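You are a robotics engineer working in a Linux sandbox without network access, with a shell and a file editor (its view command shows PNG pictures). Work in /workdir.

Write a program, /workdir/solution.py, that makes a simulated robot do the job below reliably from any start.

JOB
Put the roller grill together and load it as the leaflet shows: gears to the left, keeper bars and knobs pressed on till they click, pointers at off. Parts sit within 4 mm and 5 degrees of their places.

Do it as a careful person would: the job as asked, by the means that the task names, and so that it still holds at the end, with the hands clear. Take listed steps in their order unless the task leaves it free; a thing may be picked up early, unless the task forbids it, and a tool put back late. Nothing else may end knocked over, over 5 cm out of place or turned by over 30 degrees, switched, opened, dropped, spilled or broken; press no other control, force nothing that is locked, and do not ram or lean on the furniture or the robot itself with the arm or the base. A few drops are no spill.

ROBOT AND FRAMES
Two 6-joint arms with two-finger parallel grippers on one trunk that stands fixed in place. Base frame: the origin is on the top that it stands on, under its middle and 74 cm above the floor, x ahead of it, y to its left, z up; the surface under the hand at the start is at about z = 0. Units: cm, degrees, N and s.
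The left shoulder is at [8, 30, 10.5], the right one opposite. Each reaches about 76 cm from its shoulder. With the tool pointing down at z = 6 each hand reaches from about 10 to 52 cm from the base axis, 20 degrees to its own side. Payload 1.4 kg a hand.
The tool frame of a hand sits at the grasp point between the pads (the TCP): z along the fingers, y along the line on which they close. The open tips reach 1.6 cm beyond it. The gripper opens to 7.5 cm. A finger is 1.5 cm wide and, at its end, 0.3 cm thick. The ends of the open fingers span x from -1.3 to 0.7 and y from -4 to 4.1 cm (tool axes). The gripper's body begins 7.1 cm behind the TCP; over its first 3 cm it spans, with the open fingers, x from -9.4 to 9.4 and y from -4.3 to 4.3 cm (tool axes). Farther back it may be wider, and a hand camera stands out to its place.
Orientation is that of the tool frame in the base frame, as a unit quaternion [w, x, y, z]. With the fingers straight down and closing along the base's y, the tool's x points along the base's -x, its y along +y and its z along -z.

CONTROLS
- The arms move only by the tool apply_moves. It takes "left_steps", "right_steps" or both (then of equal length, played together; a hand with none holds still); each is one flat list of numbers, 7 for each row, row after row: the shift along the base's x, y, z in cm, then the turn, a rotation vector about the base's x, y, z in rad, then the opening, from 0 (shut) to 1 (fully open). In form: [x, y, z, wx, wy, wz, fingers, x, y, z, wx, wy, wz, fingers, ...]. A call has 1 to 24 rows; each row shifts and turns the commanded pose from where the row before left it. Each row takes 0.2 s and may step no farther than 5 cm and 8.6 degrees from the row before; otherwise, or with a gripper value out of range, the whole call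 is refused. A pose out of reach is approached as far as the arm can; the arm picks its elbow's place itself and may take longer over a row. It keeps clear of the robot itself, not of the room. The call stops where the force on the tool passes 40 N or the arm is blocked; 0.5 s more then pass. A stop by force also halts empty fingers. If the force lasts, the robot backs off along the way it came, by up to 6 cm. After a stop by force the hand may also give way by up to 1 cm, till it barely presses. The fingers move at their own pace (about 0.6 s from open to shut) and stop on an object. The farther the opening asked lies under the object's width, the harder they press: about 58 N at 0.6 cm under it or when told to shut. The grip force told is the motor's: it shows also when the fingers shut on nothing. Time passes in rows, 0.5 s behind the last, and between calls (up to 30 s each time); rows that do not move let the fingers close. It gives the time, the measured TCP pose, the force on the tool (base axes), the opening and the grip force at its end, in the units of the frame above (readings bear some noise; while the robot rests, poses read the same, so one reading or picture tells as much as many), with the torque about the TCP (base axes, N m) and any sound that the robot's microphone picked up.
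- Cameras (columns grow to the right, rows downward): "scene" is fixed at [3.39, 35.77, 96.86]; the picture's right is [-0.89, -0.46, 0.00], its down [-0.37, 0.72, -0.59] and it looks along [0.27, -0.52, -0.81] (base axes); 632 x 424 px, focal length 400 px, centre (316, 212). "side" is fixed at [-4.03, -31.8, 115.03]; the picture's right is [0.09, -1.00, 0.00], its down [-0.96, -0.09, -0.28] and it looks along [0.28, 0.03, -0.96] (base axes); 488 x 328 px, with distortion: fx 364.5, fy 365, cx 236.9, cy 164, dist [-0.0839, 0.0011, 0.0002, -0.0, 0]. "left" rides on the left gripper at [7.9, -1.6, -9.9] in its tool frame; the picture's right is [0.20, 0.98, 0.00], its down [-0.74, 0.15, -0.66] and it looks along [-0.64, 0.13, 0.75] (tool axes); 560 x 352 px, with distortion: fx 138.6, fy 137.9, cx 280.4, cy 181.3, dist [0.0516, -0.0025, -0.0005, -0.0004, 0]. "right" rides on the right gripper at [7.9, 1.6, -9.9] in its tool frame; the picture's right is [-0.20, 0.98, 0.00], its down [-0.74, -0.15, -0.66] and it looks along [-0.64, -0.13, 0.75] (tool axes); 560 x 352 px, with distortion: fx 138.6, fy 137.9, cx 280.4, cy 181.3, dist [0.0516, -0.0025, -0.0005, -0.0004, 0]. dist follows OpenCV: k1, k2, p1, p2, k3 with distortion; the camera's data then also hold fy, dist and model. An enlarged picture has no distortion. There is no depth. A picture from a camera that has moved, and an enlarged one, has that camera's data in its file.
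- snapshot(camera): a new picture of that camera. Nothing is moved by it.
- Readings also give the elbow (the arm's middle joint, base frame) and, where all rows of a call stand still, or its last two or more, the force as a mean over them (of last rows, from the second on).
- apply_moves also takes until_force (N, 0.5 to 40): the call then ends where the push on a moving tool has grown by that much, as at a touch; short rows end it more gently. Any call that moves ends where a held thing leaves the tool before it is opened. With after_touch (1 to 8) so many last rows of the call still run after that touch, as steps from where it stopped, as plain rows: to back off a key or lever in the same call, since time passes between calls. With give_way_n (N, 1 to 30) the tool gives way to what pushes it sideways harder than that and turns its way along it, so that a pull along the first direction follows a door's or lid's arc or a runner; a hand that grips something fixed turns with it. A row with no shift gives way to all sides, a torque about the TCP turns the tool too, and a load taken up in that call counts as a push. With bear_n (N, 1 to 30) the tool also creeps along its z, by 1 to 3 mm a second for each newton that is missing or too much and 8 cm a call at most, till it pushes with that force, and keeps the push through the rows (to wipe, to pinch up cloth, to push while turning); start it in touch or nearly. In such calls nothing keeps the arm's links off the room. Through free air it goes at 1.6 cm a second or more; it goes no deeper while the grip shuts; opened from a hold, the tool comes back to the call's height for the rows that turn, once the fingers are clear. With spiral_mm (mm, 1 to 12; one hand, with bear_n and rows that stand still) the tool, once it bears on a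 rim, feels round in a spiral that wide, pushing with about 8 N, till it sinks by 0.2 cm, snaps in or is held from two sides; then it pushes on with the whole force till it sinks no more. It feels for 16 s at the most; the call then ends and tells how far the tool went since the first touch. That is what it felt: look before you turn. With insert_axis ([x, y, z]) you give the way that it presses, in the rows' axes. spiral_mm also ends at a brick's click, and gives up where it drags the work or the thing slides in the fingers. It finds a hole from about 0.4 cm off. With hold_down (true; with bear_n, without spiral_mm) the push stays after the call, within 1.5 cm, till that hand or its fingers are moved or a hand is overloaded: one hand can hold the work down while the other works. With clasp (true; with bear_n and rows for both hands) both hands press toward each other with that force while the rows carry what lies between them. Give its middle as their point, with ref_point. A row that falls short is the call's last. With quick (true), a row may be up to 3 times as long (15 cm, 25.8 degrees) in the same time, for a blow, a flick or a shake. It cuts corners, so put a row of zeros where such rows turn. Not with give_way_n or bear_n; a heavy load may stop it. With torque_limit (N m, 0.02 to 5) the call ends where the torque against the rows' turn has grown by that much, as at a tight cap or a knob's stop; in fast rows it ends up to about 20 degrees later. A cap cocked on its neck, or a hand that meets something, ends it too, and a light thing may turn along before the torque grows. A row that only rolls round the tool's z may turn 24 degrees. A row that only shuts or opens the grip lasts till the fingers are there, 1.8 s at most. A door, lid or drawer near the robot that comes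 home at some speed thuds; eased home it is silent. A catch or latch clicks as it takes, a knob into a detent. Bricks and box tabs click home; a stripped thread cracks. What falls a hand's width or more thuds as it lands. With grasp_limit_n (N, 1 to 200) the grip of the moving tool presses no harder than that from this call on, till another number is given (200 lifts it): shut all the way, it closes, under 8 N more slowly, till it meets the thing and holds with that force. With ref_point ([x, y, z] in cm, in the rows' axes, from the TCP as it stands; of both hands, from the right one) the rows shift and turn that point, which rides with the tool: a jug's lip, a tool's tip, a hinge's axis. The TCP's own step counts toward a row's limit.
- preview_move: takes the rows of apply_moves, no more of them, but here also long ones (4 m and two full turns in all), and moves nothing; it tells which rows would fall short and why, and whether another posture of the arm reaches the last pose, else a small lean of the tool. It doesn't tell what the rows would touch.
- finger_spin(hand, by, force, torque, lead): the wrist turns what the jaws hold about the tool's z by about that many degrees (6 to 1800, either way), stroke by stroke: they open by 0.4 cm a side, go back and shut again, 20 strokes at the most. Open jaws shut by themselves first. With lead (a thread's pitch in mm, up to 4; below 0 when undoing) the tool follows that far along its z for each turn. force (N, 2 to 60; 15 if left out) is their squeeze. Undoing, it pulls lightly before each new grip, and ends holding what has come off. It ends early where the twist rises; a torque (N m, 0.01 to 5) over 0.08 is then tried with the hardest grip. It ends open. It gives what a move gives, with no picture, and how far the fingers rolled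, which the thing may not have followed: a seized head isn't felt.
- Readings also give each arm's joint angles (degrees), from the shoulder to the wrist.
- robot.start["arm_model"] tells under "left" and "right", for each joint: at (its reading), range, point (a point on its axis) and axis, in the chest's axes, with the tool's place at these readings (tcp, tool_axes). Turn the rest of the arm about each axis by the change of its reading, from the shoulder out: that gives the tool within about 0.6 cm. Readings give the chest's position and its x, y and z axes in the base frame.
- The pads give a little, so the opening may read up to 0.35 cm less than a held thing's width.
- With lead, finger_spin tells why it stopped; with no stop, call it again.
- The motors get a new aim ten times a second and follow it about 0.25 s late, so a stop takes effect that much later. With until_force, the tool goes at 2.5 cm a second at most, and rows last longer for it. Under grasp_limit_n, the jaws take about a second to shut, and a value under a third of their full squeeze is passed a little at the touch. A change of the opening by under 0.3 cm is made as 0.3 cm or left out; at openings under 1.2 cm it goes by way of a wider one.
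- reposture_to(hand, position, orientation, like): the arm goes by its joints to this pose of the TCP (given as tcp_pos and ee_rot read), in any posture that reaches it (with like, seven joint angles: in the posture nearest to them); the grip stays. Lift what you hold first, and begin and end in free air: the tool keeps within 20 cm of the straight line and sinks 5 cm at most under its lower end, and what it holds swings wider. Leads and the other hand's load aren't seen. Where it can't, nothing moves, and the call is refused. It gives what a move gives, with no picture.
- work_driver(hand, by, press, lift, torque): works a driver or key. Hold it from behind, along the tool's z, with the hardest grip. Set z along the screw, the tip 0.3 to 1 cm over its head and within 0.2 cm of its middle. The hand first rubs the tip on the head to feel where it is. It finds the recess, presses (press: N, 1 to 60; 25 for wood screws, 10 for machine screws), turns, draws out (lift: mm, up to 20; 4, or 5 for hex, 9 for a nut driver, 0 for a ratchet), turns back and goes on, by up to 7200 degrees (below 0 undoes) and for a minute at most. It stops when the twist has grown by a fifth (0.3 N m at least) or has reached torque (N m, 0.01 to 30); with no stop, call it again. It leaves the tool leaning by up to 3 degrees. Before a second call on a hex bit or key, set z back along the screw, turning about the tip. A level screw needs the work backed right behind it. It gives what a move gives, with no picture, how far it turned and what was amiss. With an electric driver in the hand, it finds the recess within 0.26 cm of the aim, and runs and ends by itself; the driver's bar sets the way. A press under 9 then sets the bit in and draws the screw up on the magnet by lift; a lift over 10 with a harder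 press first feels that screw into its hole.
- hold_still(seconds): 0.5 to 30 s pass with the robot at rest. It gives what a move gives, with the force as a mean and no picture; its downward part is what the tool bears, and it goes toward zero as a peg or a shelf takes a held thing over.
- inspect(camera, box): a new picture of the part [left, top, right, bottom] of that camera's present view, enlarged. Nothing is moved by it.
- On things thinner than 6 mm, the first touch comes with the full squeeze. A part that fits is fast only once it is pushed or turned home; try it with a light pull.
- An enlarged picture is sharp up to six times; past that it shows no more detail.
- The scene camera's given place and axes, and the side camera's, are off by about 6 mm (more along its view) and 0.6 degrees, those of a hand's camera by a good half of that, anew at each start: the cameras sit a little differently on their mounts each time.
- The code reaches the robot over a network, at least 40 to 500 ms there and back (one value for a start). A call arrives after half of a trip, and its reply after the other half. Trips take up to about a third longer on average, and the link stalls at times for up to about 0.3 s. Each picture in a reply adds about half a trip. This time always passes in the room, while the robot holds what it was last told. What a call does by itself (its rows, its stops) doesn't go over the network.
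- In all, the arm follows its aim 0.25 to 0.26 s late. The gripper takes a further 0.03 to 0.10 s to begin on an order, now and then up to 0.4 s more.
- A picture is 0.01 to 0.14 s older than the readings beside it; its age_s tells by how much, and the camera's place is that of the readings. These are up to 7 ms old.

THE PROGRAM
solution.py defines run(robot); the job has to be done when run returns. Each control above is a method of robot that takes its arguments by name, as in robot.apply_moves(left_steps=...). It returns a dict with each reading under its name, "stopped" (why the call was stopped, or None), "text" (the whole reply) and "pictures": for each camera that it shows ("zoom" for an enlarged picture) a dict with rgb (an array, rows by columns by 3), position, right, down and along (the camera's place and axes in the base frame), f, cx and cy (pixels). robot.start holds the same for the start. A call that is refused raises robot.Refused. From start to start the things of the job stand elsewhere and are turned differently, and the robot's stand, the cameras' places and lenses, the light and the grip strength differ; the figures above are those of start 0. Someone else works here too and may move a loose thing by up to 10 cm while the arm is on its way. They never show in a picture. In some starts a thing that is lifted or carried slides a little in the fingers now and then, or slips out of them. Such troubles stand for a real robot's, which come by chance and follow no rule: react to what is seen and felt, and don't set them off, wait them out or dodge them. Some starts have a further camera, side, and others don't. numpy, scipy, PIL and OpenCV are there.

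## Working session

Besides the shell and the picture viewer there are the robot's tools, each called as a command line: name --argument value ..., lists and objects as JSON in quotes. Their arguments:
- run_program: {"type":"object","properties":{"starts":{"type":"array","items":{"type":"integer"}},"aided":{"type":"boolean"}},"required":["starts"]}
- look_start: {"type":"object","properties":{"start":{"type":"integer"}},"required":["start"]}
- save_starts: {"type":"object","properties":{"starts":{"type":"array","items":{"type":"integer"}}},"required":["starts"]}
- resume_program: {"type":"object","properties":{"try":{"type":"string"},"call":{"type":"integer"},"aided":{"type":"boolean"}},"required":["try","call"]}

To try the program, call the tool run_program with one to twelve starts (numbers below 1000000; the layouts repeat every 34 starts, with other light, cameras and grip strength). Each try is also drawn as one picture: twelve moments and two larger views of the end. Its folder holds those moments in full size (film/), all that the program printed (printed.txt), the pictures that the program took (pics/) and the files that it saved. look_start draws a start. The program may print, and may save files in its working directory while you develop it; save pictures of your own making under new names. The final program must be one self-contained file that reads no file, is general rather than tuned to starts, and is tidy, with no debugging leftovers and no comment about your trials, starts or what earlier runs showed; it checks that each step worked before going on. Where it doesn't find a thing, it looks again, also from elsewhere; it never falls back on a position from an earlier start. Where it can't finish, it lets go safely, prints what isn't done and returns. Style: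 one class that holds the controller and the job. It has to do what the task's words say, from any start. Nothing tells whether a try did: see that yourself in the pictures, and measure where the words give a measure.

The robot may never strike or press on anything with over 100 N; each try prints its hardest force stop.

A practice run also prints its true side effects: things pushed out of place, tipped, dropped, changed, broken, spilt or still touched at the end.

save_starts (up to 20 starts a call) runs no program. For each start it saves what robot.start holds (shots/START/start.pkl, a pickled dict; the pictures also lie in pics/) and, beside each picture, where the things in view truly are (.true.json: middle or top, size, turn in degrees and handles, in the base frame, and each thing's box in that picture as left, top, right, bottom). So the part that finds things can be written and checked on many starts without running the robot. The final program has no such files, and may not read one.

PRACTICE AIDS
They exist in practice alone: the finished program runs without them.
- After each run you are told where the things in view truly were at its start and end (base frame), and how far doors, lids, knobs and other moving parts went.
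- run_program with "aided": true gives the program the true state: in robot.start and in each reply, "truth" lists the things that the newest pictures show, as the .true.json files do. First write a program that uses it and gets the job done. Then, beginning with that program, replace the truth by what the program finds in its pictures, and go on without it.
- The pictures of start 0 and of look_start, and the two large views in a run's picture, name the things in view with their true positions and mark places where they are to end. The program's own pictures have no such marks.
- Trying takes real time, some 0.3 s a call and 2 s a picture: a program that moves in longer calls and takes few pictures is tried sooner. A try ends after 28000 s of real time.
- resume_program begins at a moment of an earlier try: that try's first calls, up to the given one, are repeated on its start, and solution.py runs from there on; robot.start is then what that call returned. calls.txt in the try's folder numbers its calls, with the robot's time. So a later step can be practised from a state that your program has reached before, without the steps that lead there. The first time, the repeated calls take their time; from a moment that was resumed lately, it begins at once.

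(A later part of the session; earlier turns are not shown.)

```bash
cd /workdir && cat src/a_head.py src/b_shapes.py src/c_vision.py
```

```text
"""Puts the roller grill together and loads it: pan, rollers, keeper bars, knobs, bratwursts.

Lengths are in cm, angles in radians, and poses are 4 x 4 matrices (or stacks of them).
The grill's frame has x to its right, y to its back and z up, with the origin under its middle.
"""
import contextlib
import functools
import itertools
import re
from types import SimpleNamespace as Record

import cv2
import numpy as np
from scipy import ndimage
from scipy.linalg import block_diag
from scipy.spatial import ConvexHull
from scipy.spatial.transform import Rotation

# ---------------------------------------------------------------- geometry

X, Y, Z = np.eye(3)
DEGREE = np.pi / 180
BRIGHT, DARK, ANY = (0.58, 0.58, 0.58), (-0.58, -0.58, -0.58), (0, 0, 0)
REDDISH, WOODEN = (0.9, -0.45, -0.45), (0.8, 0.1, -0.9)


def length(vectors):
    return np.sqrt(np.einsum("...i,...i", vectors, vectors))


def unit(vectors):
    return vectors / np.maximum(length(vectors), 1e-9)[..., None]


def turn(vectors):
    """The rotation matrices of rotation vectors."""
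    vectors = np.asarray(vectors, float)
    share = length(vectors)[..., None, None] / np.pi
    cross = vectors[..., [[0, 2, 1], [2, 0, 0], [1, 0, 0]]] * [[0, -1, 1], [1, 0, -1], [-1, 1, 0]]
    return np.eye(3) + np.sinc(share) * cross + np.sinc(share / 2) ** 2 / 2 * (cross @ cross)


def frame(positions, matrices):
    result = np.zeros(np.broadcast_shapes(np.shape(positions)[:-1], np.shape(matrices)[:-2]) + (4, 4))
    result[..., :3, :3], result[..., :3, 3], result[..., 3, 3] = matrices, positions, 1
    return result


def pose(positions=(0, 0, 0), vectors=(0, 0, 0)):
    return frame(positions, turn(vectors))


def spins(axis, angles):
    return pose(vectors=np.multiply.outer(angles, axis))


def inverse(poses):
    return frame(-(poses[..., None, :3, 3] @ poses[..., :3, :3])[..., 0, :], np.swapaxes(poses[..., :3, :3], -1, -2))


def carry(poses, points):
    moved = np.atleast_2d(points) @ np.swapaxes(poses[..., :3, :3], -1, -2) + poses[..., None, :3, 3]
    return moved if np.ndim(points) > 1 else moved[..., 0, :]


def twist(poses):
    """Position and rotation vector of poses, as six numbers each."""
    return np.concatenate([poses[..., :3, 3], Rotation.from_matrix(poses[..., :3, :3]).as_rotvec()], axis=-1)


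def untwist(numbers):
    return pose(numbers[..., :3], numbers[..., 3:])


def heading(poses):
    return np.arctan2(poses[..., 1, 0], poses[..., 0, 0])


def box(xs, ys, zs):
    return np.array(list(itertools.product(xs, ys, zs)), float)


def lathe(profile, axis=2, at=(0, 0, 0), sides=24):
    """Points of a body of revolution; the profile lists (place along the axis, radius)."""
    angles = (np.arange(sides) + 0.5) * 2 * np.pi / sides
    points = [(radius * np.cos(a), radius * np.sin(a), along) for along, radius in profile for a in angles]
    return np.roll(points, axis + 1, axis=1) + at


def rounded(xs, ys, zs, radius):
    """Points of a box with rounded edges."""
    ball = unit(np.array([d for d in itertools.product((-1, -0.41, 0, 0.41, 1), repeat=3) if max(map(abs, d)) == 1]))
    corners = box(*[(low + radius, high - radius) for low, high in (xs, ys, zs)])
    return (corners[:, None] + radius * ball).reshape(-1, 3)


def make_shape(solids, spacing=0.3):
    """A union of convex solids, each given as (points, tone): its faces and samples along its edges.

    The tone says how the solid's colour differs from what lies around it.
    """
    planes, rows, balls = [], [], []
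    for points, tone in solids:
        hull = ConvexHull(points)
        planes.append(np.unique(hull.equations.round(4), axis=0))
        middle = (points.min(0) + points.max(0)) / 2
        balls.append(np.r_[middle, length(points - middle).max()])
        for face, corner in itertools.product(range(len(hull.simplices)), range(3)):
            other = hull.neighbors[face, corner]
            first, second = hull.equations[[face, other], :3]
            if other < face or first @ second > 0.9995:
                continue
            a, b = points[np.delete(hull.simplices[face], corner)]
            count = int(length(b - a) / spacing) + 1
            rows += [np.hstack([a + (b - a) * (k + 0.5) / count, (b - a) / count, first, second, tone]) for k in range(count)]
    points, steps, first, second, tones = np.split(np.array(rows), 5, axis=1)
    return Record(planes=planes, balls=np.array(balls), points=points, steps=steps, first=first, second=second, tones=tones,
                  corners=box(*zip(points.min(0), points.max(0))))


def hidden(shape, eye, points, grow=-0.03):
    """Which points the shape hides from the eye; all in the shape's frame."""
    rays = points - eye
    centres = shape.balls[:, :3] - eye
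    along = np.clip(unit(rays) @ centres.T, 0, length(rays)[:, None])
    passes = length(centres) ** 2 - 2 * along * (unit(rays) @ centres.T) + along ** 2 < (shape.balls[:, 3] + max(grow, 0)) ** 2
    result = np.zeros(len(points), bool)
    for index in np.flatnonzero(passes.any(0)):
        planes, near = shape.planes[index], np.flatnonzero(passes[:, index] & ~result)
        outside = planes[:, :3] @ eye + planes[:, 3] - grow
        slope = rays[near] @ planes[:, :3].T
        crossing = -outside / np.where(np.abs(slope) < 1e-9, 1e-9, slope)
        enters = np.where(slope <= -1e-9, crossing, 0).max(1, initial=0)
        leaves = np.where(slope > -1e-9, crossing, 1).min(1, initial=1)
        result[near] = enters < leaves
    return result


def joined(shape, riders):
    """A shape with other shapes on it, each given as (shape, pose)."""
    parts = [(shape, np.eye(4)), *riders]
    turned = {name: np.vstack([getattr(part, name) @ place[:3, :3].T for part, place in parts]) for name in ("steps", "first", "second")}
    return Record(planes=[faces @ inverse(place) for part, place in parts for faces in part.planes],
                  balls=np.vstack([np.c_[carry(place, part.balls[:, :3]), part.balls[:, 3]] for part, place in parts]),
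                  points=np.vstack([carry(place, part.points) for part, place in parts]),
                  tones=np.vstack([part.tones for part, _ in parts]), corners=shape.corners, **turned)


def toneless(shape):
    """A shape as it shows against any background: only its bright marks keep their tone."""
    return Record(**{**vars(shape), "tones": shape.tones * (shape.tones == BRIGHT)})


def block(xs, ys, zs, radius=0.0):
    """A box with a rounded skin of this thickness, as an obstacle: its middle, half sizes and skin."""
    return np.r_[np.mean([xs, ys, zs], axis=1), np.ptp([xs, ys, zs], axis=1) / 2, radius]


def around(blocks):
    """The smallest block that holds all of these."""
    middles, halves = np.array(blocks)[:, :3], np.array(blocks)[:, 3:6] + np.array(blocks)[:, 6:]
    return block(*zip((middles - halves).min(0), (middles + halves).max(0)))


def distance(points, blocks):
    """How far points lie outside the nearest of these blocks; negative inside."""
    result = np.inf
    for item in blocks:
        a, b, c = (np.abs(points[..., k] - item[k]) - item[3 + k] for k in range(3))
        outside = np.sqrt(np.maximum(a, 0) ** 2 + np.maximum(b, 0) ** 2 + np.maximum(c, 0) ** 2)
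        result = np.minimum(result, outside + np.minimum(np.maximum(np.maximum(a, b), c), 0) - item[6])
    return result


def beads(points, radius=0.0):
    """Balls of one radius at these points, which stand for a moving body in clearance checks."""
    return np.c_[points, np.full(len(points), radius)]


# ---------------------------------------------------------------- the things of the job

FLOOR, WALL_TOP, PANEL_TOP, SLOT_FLOOR, PITCH, BAY_MIDDLE = 1.2, 10.0, 10.05, 7.36, 3.6, 3.8
WALLS = (-6.5, 14.1)
FULL_WIDTH = 7.5
SHAFTS = ((-11.0, 5.4), (-11.0, -4.2))


def grill_solids():
    solids = [(box((-14.8, 14.8), (-10.5, 10.5), (0.55, FLOOR)), ANY),
              (rounded((-14.8, -7.2), (-10.5, 10.5), (FLOOR, PANEL_TOP), 0.45), REDDISH),
              (box((-5.8, 13.4), (9.85, 10.5), (FLOOR, 4.95)), ANY)]
    for middle in WALLS:
        xs = (middle - 0.69, middle + 0.69)
        solids.append((box(xs, (-10.5, 10.5), (FLOOR, SLOT_FLOOR)), ANY))
        for k in range(-3, 3):
            foot = np.clip((k * PITCH + 0.45, (k + 1) * PITCH - 0.45), -10.3, 10.3)
            outer = np.abs(foot) > 10
            foot = np.where(outer, np.sign(foot) * 10.5, foot)
            top = np.where(outer, foot, foot + (0.28, -0.28))
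            solids.append((np.vstack([box(xs, foot, (SLOT_FLOOR, WALL_TOP - 0.38)), box(xs, top, (WALL_TOP,))]), ANY))
        solids += [(lathe([(WALL_TOP, 0.3), (10.67, 0.3), (10.92, 0.18)], at=(middle, y, 0), sides=16), ANY) for y in (-9.3, 9.3)]
    for x, y in SHAFTS:
        solids.append((lathe([(PANEL_TOP, 0.28), (11.08, 0.28)], at=(x, y, 0), sides=16), np.negative(REDDISH)))
        tick = box((1.88, 2.37), (-0.06, 0.06), (-0.001, 0.001))
        solids += [(carry(pose((x, y, PANEL_TOP), -Z * (k + 2) * np.pi / 4), tick), (0, 0.7, 0.7)) for k in range(7)]
    return solids


def pan_solids():
    corner = lathe([(-1.2, 0.5), (-1.08, 0.73), (-0.8, 0.9), (0.78, 0.9)])
    body = (box((-8.27, 8.27), (-7.7, 9.5), [0])[:, None] + corner).reshape(-1, 3)
    return [(body, ANY), (rounded((-2.2, 2.2), (-10.4, -8.6), (-1.15, 1.22), 0.3), DARK)]


def roller_solids():
    return [(lathe([(-8.6, 1.31), (9.15, 1.31), (9.3, 1.16)], 0), ANY), (lathe([(-9.3, 1.52), (-8.6, 1.52)], 0), DARK),
            (lathe([(-10.8, 0.34), (-9.3, 0.34)], 0, sides=16), ANY), (lathe([(9.3, 0.34), (10.8, 0.34)], 0, sides=16), ANY)]


def keeper_solids():
    holes = [lathe([(z - 0.001, 0.44), (z + 0.001, 0.44)], at=(0, y, 0), sides=16) for y in (-9.3, 9.3) for z in (-0.69, 0.69)]
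    return [(points, DARK) for points in [box((-0.8, 0.8), (-10.5, 10.5), (-0.69, 0.69))] + holes]


def knob_solids():
    return [(lathe([(-1, 1.55), (-0.5, 1.55), (0.72, 1.5), (0.84, 1.465), (0.93, 1.375), (0.965, 1.25)]), DARK),
            (box((-0.125, 0.125), (-1.37, -0.17), (0.98, 0.99)), BRIGHT),
            (np.vstack([box((-0.125, 0.125), (-1.63, -radius), [z]) for z, radius in ((-0.84, 1.55), (0.76, 1.5))]), BRIGHT)]


def shows_pointer(knob, eye):
    """Whether a knob's pointer, on its top or at its side, shows well enough from an eye to tell its heading."""
    way = unit(carry(inverse(knob), eye[:3, 3]))
    return way[2] > 0.5 or way[1] < -0.55


def knob_grasps(pitches, cost, sink):
    """Grasps of a knob; the more they lean, the more it matters that the pointer faces the hand camera."""
    grasps = make_grasps((0, 0, 0), range(0, 360, 15), pitches, [(0, cost)], sink)
    return [(tool, cost + max(tool[1, 0] / length(tool[:2, 0]) + 0.5, 0) * (0.5 + 6 * length(tool[:2, 2]) ** 2)) for tool, cost in grasps]


def bratwurst_solids():
    caps = [(end * (5.6 + 1.1 * np.sin(a)), 1.07 * np.cos(a)) for end in (-1, 1) for a in np.radians([0, 20, 40, 60, 80])]
    return [(lathe(caps, 0), REDDISH)]


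def finger_solids(width):
    """The two blades of a gripper that is open by this width, in its tool frame."""
    tip = box((-0.8, 0.7), (0.03, 0.28), (1.45,))
    neck = box((-2.4, 0.7), (0.04, 0.54), (-0.6,))
    root = box((-6.5, 0.7), (0.36, 2.46), (-5.35,))
    return [((np.vstack(piece) + Y * width / 2) * (1, side, 1), DARK) for side in (-1, 1) for piece in ((tip, neck), (neck, root))]


def gripper_solids(width):
    body = [box((-9.4, 0.8), (-width / 2 - 2.7, width / 2 + 2.7), (-7.3, -5.35)), box((-9.4, 0.4), (-5.2, 5.2), (-10, -7.3)),
            lathe([(-22, 3), (-10, 3)], at=(-4.4, 0, 0), sides=8)]
    return finger_solids(width) + [(points, DARK) for points in body]


def along(axis, half, count):
    return np.linspace(-half, half, count)[:, None] * axis


def make_grasps(centre, yaws, pitches, offsets, sink):
    """Ways to hold a thing near a point, each as (tool pose in its frame, cost).

    The fingers close along y turned by a yaw and lean about that line by a pitch. Their tips reach sink below
    the centre. The offsets, each with its cost, move the grasp towards the hand camera's side.
    """
    grasps = []
    for yaw, pitch, (offset, cost) in itertools.product(np.radians(yaws), np.radians(pitches), offsets):
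        tips = carry(spins(Y, np.pi - pitch), [(-0.8, 0, 1.5), (0.7, 0, 1.5), (-0.05, 0, 1.5)])
        shift = (-offset - tips[2, 0] / 2, 0, -sink - tips[:, 2].min())
        grasps.append((pose(centre, yaw * Z) @ pose(shift, (np.pi - pitch) * Y), cost + (pitch / 0.7) ** 2))
    return grasps


def pan_wall_grasps():
    walls = (((-9.05, 0.9, 0), 90), ((9.05, 0.9, 0), 90), ((0, 10.3, 0), 0))
    return [grasp for centre, yaw in walls
            for grasp in make_grasps(centre, (yaw, yaw + 180), (-15, 0, 15, 30), [(0, 2), (4, 3), (-4, 3)], 0.55)]


def make_kind(name, solids, spacing, blocks, grasps=(), makeshifts=(), **more):
    """A kind of thing. Beside its shape, its grasps and the blocks that stand for it as an obstacle, it has:

    makeshifts: further grasps, which serve only to move it about on the table;
    height, raised, lean: how high its middle lies over the table, how much higher on a stand, and how unevenly;
    flips, round: the turns that leave it the same, and whether any turn about its x axis does;
    turns: the turns that are hard to tell apart from afar; sure: the score of a fit that shows it for sure;
    fallen: its shapes where it has fallen over; toned: whether its tone still tells it apart in a hand; balls: what stands for it there;
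    width, gap, play: how wide it is between the fingers, and how much wider they open to take it and to let it go;
    seats, stops: its places in the grill, and the offsets from them at which it is lined up on the way in;
    drop: how far over its seat it is let go; clicks: whether it is pressed home; slack: how far off its seat it may end.
    """
    usual = dict(height=0.0, raised=0.0, lean=0.01, flips=spins(Z, [0]), turns=spins(Z, [0]), round=False, sure=0.73,
                 fallen=[], toned=True, squeeze=200, gap=1.5, play=1.0, seats=[None], drop=0.0, clicks=False, slack=0.45)
    every = [*grasps, *makeshifts]
    return Record(name=name, shape=make_shape(solids, spacing), blocks=blocks, grasps=np.array([tool for tool, _ in every]),
                  costs=np.array([cost for _, cost in every]), barred=np.repeat([0, np.inf], [len(grasps), len(makeshifts)]),
                  **{**usual, **more})


PITCHES = (-30, -20, -10, 0, 8, 16, 24, 32, 39, 45)
BOTH_WAYS = spins(Z, [0, np.pi])
GRILL = make_kind(
    "grill", grill_solids(), 0.4,
    [block((-14.8, 14.8), (-10.5, 10.5), (0, FLOOR)), block((-14.8, -5.8), (-10.5, 10.5), (0, WALL_TOP)),
     block((13.4, 14.8), (-10.5, 10.5), (0, WALL_TOP)), block((-5.8, 13.4), (9.85, 10.5), (0, 5)),
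     *[block((x, x), (y, y), (WALL_TOP, 10.8), 0.3) for x, y in (*SHAFTS, *itertools.product(WALLS, (-9.3, 9.3)))]])
LEAFLET = make_kind(
    "leaflet", [(box((-21.2, 21.2), (0, 0.1), (0, 30)), BRIGHT)], 1.0,
    [block((-21.2, 21.2), (-0.3, 0.6), (0, 30)), block((-12, 12), (0, 16), (0, 30))])
< truncated lines 316-341 >
...1.6, clicks=True,
    fallen=[make_shape([(carry(spins(Y, np.pi / 2), points), tone) for points, tone in keeper_solids()])],
    balls=beads(along(Y, 9.9, 13), 0.7), seats=pose([(x, 0, WALL_TOP + 0.7) for x in WALLS]), stops=[(0, 0, 1.35)])
KNOB = make_kind(
    "knob", knob_solids(), 0.15, [block((0, 0), (0, 0), (-0.6, -0.4), 1.57)],
    knob_grasps(PITCHES[2:], 0, 0.5),
    [(tool @ spins(X, roll * DEGREE), cost) for roll in (-20, -10, 10, 20) for tool, cost in knob_grasps(PITCHES[-2:], 4, 0.4)],
    height=1.0, turns=spins(Z, np.radians(range(0, 360, 20))), sure=0.7, toned=False, width=3.1, clicks=True,
    balls=beads(box((-0.4, 0.4), (-0.4, 0.4), [0]), 1.0), seats=pose([(x, y, PANEL_TOP + 0.96) for x, y in SHAFTS]),
    stops=[(0, 0, 1.25)])
BRATWURST = make_kind(
    "bratwurst", bratwurst_solids(), 0.3, [block((-5.6, 5.6), (0, 0), (0, 0), 1.1)],
    make_grasps((0, 0, 0), (0, 180), PITCHES, [(0, 0), (1.5, 0.8), (-1.5, 1), (3, 4), (-3, 4)], 0.55),
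    height=1.1, raised=1.0, lean=0.05, flips=BOTH_WAYS, round=True, sure=0.77, toned=False, squeeze=4,
    width=2.2, gap=0.9, play=0.8, drop=0.35, slack=0.3,
    balls=beads(along(X, 5.6, 7), 1.1), seats=pose([(BAY_MIDDLE, k * PITCH, 9.3) for k in (1.5, 0.5, -0.5, -1.5)]), stops=[(0, 0, 1)])
PARTS = [PAN, ROLLER, KEEPER, KNOB, BRATWURST]
STANDS = [REST, BOARD]
RACKS = [(ROLLER, along(Y, 9.6, 5)), (BRATWURST, along(Y, 6.6, 4))]
FINGERS = make_kind("fingers", finger_solids(FULL_WIDTH), 0.3, [])
FEET = [block((2, 10), (y - 10, y + 10), (0, 2)) for y in (-30, 30)]
ROOM = [block((75, 99), (-200, 200), (0, 200)), block((-3, -3), (0, 0), (0, 60), 6), block((0, 0), (0, 0), (0, 9), 5.7)]
CELLS = box(range(4, 68, 4), range(-80, 81, 4), [0])


def make_thing(kind, place, score=1.0):
    """A thing in the room, with the score of its latest sighting. Once it is in the grill, seat is its pose there."""
    return Record(kind=kind, pose=place, score=score, seat=None)


def bounds(kind, place, margin):
    """The corners of a box around a thing, with a margin at its sides."""
    return carry(place, kind.shape.corners + np.sign(kind.shape.corners) * (margin, margin, min(margin, 1)))


def gap_between(thing, other):
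    """How far the middle line of a thing keeps from another thing."""
    return distance(carry(inverse(other.pose) @ thing.pose, thing.kind.balls[:, :3]), other.kind.blocks).min()


def overlap(first, second):
    """Whether two things would fill the same space."""
    if any(thing.kind.name in (REST.name, BOARD.name) for thing in (first, second)):
        return False
    return min(gap_between(first, second), gap_between(second, first)) < 0.6


def offset(kind, place, goal):
    """The shift and the turn by which a thing misses a goal, as far as they make a difference."""
    return min((twist(inverse(goal) @ place @ flip) * (1, 1, 1, not kind.round, 1, 1) for flip in kind.flips),
               key=lambda numbers: abs(numbers[5]))


def flattened(place):
    return pose(place[:3, 3], heading(place) * Z)


def levelled(kind, place):
    """The pose without a round thing's idle turn about its own axis, or without a flat thing's slight, unreal tilt."""
    if kind.round:
        side = unit(np.cross(Z, place[:3, 0]))
        return frame(place[:3, 3], np.c_[place[:3, 0], side, np.cross(place[:3, 0], side)])
    return flattened(place) if place[2, 2] > np.cos(2.5 * DEGREE) else place


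def alike(kind):
    """The turns that leave a thing looking the same."""
    return (kind.flips[:, None] @ spins(X, np.radians(range(-60, 61, 10) if kind.round else [0]))).reshape(-1, 4, 4)


# ---------------------------------------------------------------- fitting shapes to pictures

SECTOR = 15 * DEGREE


def camera_pose(picture):
    axes = np.transpose([picture["right"], picture["down"], picture["along"]])
    return frame(picture["position"], Rotation.from_matrix(axes).as_matrix())


def make_view(picture, eye):
    """An undistorted picture that was taken from the pose eye."""
    colours = picture["rgb"].astype(np.float32) + 25
    return Record(eye=eye, f=picture["f"], centre=np.array([picture["cx"], picture["cy"]]) - 0.5, colours=colours, screens=[],
                  blurred=functools.cache(lambda width: cv2.GaussianBlur(colours, (0, 0), width)))


def project(view, points):
    """The pixels of points in the camera's frame."""
    return view.centre + view.f * points[..., :2] / np.maximum(points[..., 2:], 1e-3)


def sample(image, pixels):
    pixels = pixels.astype(np.float32)
    return cv2.remap(image, pixels[..., 0], pixels[..., 1], cv2.INTER_LINEAR, borderMode=cv2.BORDER_REPLICATE)


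def spread(shift, tilt, rise=None, swing=None):
    """The covariance of a pose with these standard deviations; along and about z they may differ."""
    return np.diag([shift, shift, shift if rise is None else rise, tilt, tilt, tilt if swing is None else swing]) ** 2


def spread_from(source, doubt):
    """The covariance that a doubt about the frame source amounts to in its parent frame."""
    lever = np.cross(np.eye(3), source[:3, 3]) @ source[:3, :3]
    passing = np.block([[source[:3, :3], lever], [np.zeros((3, 3)), source[:3, :3]]])
    return passing @ doubt @ passing.T


def in_sight(view, points, screens):
    """Which of these points lie in the picture and behind none of the screens (shape, pose, growth)."""
    local = carry(inverse(view.eye), points)
    pixels = project(view, local)
    result = (local[:, 2] > 1.5) & (pixels > 3).all(1) & (pixels < np.subtract(view.colours.shape[1::-1], 4)).all(1)
    for shape, place, grow in screens:
        back = inverse(place)
        result[result] = ~hidden(shape, carry(back, view.eye[:3, 3]), carry(back, points[result]), grow)
    return result


def outline(shape, eye, most):
    """Up to so many of the shape's edge samples that show from an eye in its frame.

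    Edges of a rare direction or tone tell the most, so they get more weight.
    """
    rays = eye - shape.points
    first, second = (rays * shape.first).sum(1) > 0, (rays * shape.second).sum(1) > 0
    rim = first != second
    chosen = np.flatnonzero(rim | (first & second & ((shape.first * shape.second).sum(1) < 0.75)))
    stride = int(len(chosen) / most) + 1
    chosen = chosen[::stride]
    chosen = chosen[~hidden(shape, eye, shape.points[chosen])]
    steps, tones = shape.steps[chosen] * stride, shape.tones[chosen] * rim[chosen, None]
    groups = np.abs(steps).argmax(1) + 3 * tones.any(1)
    return Record(points=shape.points[chosen], steps=steps, tones=tones, outward=shape.first[chosen] + shape.second[chosen],
                  rarity=(np.bincount(groups, length(steps))[groups] + 2) ** -0.5)


def seen_outline(view, shape, place, screens, most):
    """The part of a shape's outline that the view shows, with its share of the whole."""
    line = outline(shape, carry(inverse(place), view.eye[:3, 3]), most)
    shown = in_sight(view, carry(place, line.points), [*view.screens, *screens])
    return Record(share=shown.sum() / max(len(shown), 1), **{name: values[shown] for name, values in vars(line).items()})


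def find_edges(view, line, place, blur):
    """The picture's edges across each sample of an outline, and how a small move of the shape shifts the samples."""
    local = inverse(view.eye) @ place
    points = carry(local, line.points)
    pixels = project(view, points)
    along = 10 * (project(view, carry(local, line.points + line.steps / 10)) - pixels)
    across = unit(along) @ [[0, 1], [-1, 0]]
    across[((project(view, carry(local, line.points + line.outward / 50)) - pixels) * across).sum(1) < 0] *= -1
    stride = max(1, round(blur / 1.5) / 2)
    offsets = stride * np.arange(-int(3 * blur / stride) - 3, int(3 * blur / stride) + 4)
    image = view.blurred(0.7 * stride)
    aside = unit(along) * np.clip(length(along) / 3, 0.5, 2.5)[:, None]
    profiles = sum(sample(image, (pixels + k * aside)[:, None] + across[:, None] * offsets[:, None]) for k in (-1, 0, 1))
    change = (profiles[:, :-2] - profiles[:, 2:]) / ndimage.uniform_filter1d(profiles.mean(2), 7, axis=1)[:, 1:-1, None]
    strength = np.where(line.tones.any(1)[:, None], np.maximum((change * line.tones[:, None]).sum(2), 0), length(change))
    before, here, after = strength[:, :-2], strength[:, 1:-1], strength[:, 2:]
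    peaks = (here > before) & (here >= after)
    pull = (view.f / points[:, 2:] * np.c_[across, -(across * points[:, :2]).sum(1) / points[:, 2]]) @ local[:3, :3]
    return Record(offsets=offsets[2:-2] + peaks * stride / 2 * (before - after) / np.minimum(before - 2 * here + after, -1e-9),
                  weights=peaks * here ** 2 / (here ** 2 + 0.08 ** 2) * (0.3 + 0.7 * here / (here.max(1, keepdims=True) + 1e-9)),
                  sizes=np.minimum(length(along) / 4 / stride, 1), slopes=np.c_[pull, np.cross(line.points, pull)])


def fit(view, shape, guess, doubt, screens=(), start=None):
    """Moves a shape from a guessed pose, which has this covariance, until its outline lies on the picture's edges.

    The score is the share of the visible outline that has found an edge.
    """
    place, prior = guess if start is None else start, np.linalg.inv(doubt)
    lever = length(shape.corners).max() / 2
    slack = np.sqrt(np.diag(doubt)[:3].max() + lever ** 2 * np.diag(doubt)[3:].max())
    blur = np.clip(view.f * slack / length(guess[:3, 3] - view.eye[:3, 3]), 2, 20)
    blurs = np.geomspace(blur, 1, int(2 * np.log(blur)) + 2)
    for count, blur in enumerate(blurs):
        if count == 0 or count == len(blurs) - 2:
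            line = seen_outline(view, shape, place, screens, 400 if blur > 2 else 1500)
        if len(line.points) < 10:
            return Record(shape=shape, pose=guess, doubt=doubt, score=0.0, share=0.0)
        edges = find_edges(view, line, place, blur)
        strayed, step = twist(inverse(guess) @ place), np.zeros(6)
        for _ in range(6):
            near = edges.weights * np.exp(-0.5 * ((edges.offsets - (edges.slopes @ step)[:, None]) / blur) ** 2)
            found = near.sum(1) / (near.sum(1) + 0.15)
            trusted = edges.slopes.T * found * edges.sizes / (2 * blur) ** 2
            knowledge = trusted @ edges.slopes + prior
            step = np.linalg.solve(knowledge, trusted @ ((near * edges.offsets).sum(1) / (near.sum(1) + 1e-9)) - prior @ strayed)
        place = place @ untwist(step)
    score = np.average(found, weights=edges.sizes * line.rarity)
    return Record(shape=shape, pose=place, doubt=np.linalg.inv(knowledge), score=score, share=line.share)


def best_of(fits):
    return max(fits, key=lambda found: found.score)


def edge_maps(view, middle, span, scale):
    """The view laid onto the level plane around a point, as a function that gives its edges of a tone and direction."""
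    steps = (np.arange(int(span * scale) + 1) - span * scale / 2) / scale
    points = middle + np.dstack([*np.meshgrid(steps, steps), np.zeros((len(steps),) * 2)])
    pixels = project(view, carry(inverse(view.eye), points))
    blur = 0.5 * view.f / length(middle - view.eye[:3, 3]) / scale
    image = sample(view.blurred(blur), pixels)
    shown = in_sight(view, points[::3, ::3].reshape(-1, 3), view.screens).reshape(points[::3, ::3].shape[:2])
    shown = cv2.resize(shown.astype(np.float32), image.shape[:2])
    slopes = [cv2.Sobel(image, -1, *order) / 4 / cv2.blur(image.mean(2), (5, 5))[..., None] for order in ((1, 0), (0, 1))]
    total = length(slopes[0]) ** 2 + length(slopes[1]) ** 2 + 1e-9

    @functools.cache
    def edges(tone, direction):
        change = -np.cos(direction * SECTOR) * slopes[0] - np.sin(direction * SECTOR) * slopes[1]
        strength = np.maximum(change @ tone, 0) if any(tone) else length(change)
        result = shown * strength ** 2 / (strength ** 2 + 0.12 ** 2) * (length(change) ** 2 / total) ** 4
        return cv2.GaussianBlur(cv2.dilate(result.astype(np.float32), np.ones((3, 3))), (0, 0), 0.8)

    return edges


def propose(view, kind, middle, reach):
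    """Level poses at a point's height and near it, the likeliest first, at which the view has edges like a thing's outline."""
    size, top = length(kind.shape.corners[:, :2]).max(), kind.shape.corners[:, 2].max()
    scale, level, eye = min(4, 40 / size), middle + max(top - 1.5, 0) * Z, view.eye[:3, 3]
    border, side = int((size + 3) * scale), int(2 * reach * scale)
    edges = edge_maps(view, level, (side + 2 * border) / scale, scale)
    yaws = np.linspace(0, 2 * np.pi / len(kind.flips), int(10 * size / len(kind.flips)), endpoint=False)
    scores = np.zeros((len(yaws), side, side), np.float32)
    for score, place in zip(scores, pose(middle, yaws[:, None] * Z)):
        line = outline(kind.shape, carry(inverse(place), eye), 70 * max(top, 2))
        rays = carry(place, np.array([line.points, line.points + line.steps, line.points + line.outward / 50])) - eye
        here, onward, outward = (eye + rays * (level[2] - eye[2]) / rays[..., 2:] - level) @ (1, 1j, 0)
        across = 1j * (onward - here) * np.sign(((outward - here) / (onward - here)).imag)
        weights = abs(across) * line.rarity * (line.points[:, 2] > top - 3.1) * (abs(here) * scale < border)
        corners = np.round(border + np.c_[here.real, here.imag] * scale).astype(int)
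        directions = np.round(np.angle(across) / SECTOR).astype(int) % round(2 * np.pi / SECTOR)
        for weight, (column, row), direction, tone in zip(*(item.tolist() for item in (weights / weights.sum(), corners, directions, line.tones))):
            if weight:
                score += weight * edges(tuple(tone), direction)[row:row + side, column:column + side]
    window = (len(yaws) // 3, int(3 * scale), int(3 * scale))
    peaks = np.argwhere((scores > 0.22) & (scores == ndimage.maximum_filter(scores, window, mode=("wrap", "nearest", "nearest"))))
    peaks = peaks[np.argsort(-scores[tuple(peaks.T)])]
    return pose(middle + (peaks[:, ::-1] - side / 2) * (1, 1, 0) / scale, yaws[peaks[:, :1]] * Z)


def spot_grill(view):
    """The two rough poses of the grill that go with the biggest red patch over the table, its control box."""
    xs, ys = np.meshgrid(np.arange(8, 62, 0.5), np.arange(-50, 50, 0.5))
    points = np.dstack([xs, ys, np.full(xs.shape, 8.5)])
    colours = np.log(sample(view.colours, project(view, carry(inverse(view.eye), points))))
    shown = in_sight(view, points.reshape(-1, 3), []).reshape(xs.shape)
    red, green, blue = np.moveaxis(colours - np.median(colours[shown], axis=0), -1, 0)
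    patches = ndimage.label(ndimage.binary_opening(shown & (red - green > 0.25) & (red - green > 2.5 * (green - blue)), iterations=2))[0]
    sizes = np.bincount(patches.ravel(), patches.ravel() > 0)
    if sizes.max() < 250:
        return []
    centre, sides, angle = cv2.minAreaRect(points[patches == sizes.argmax(), :2].astype(np.float32))
    return [pose((*centre, 0), np.radians(angle + 90 * (sides[0] > sides[1]) + flip) * Z) @ pose(11 * X) for flip in (0, 180)]
```

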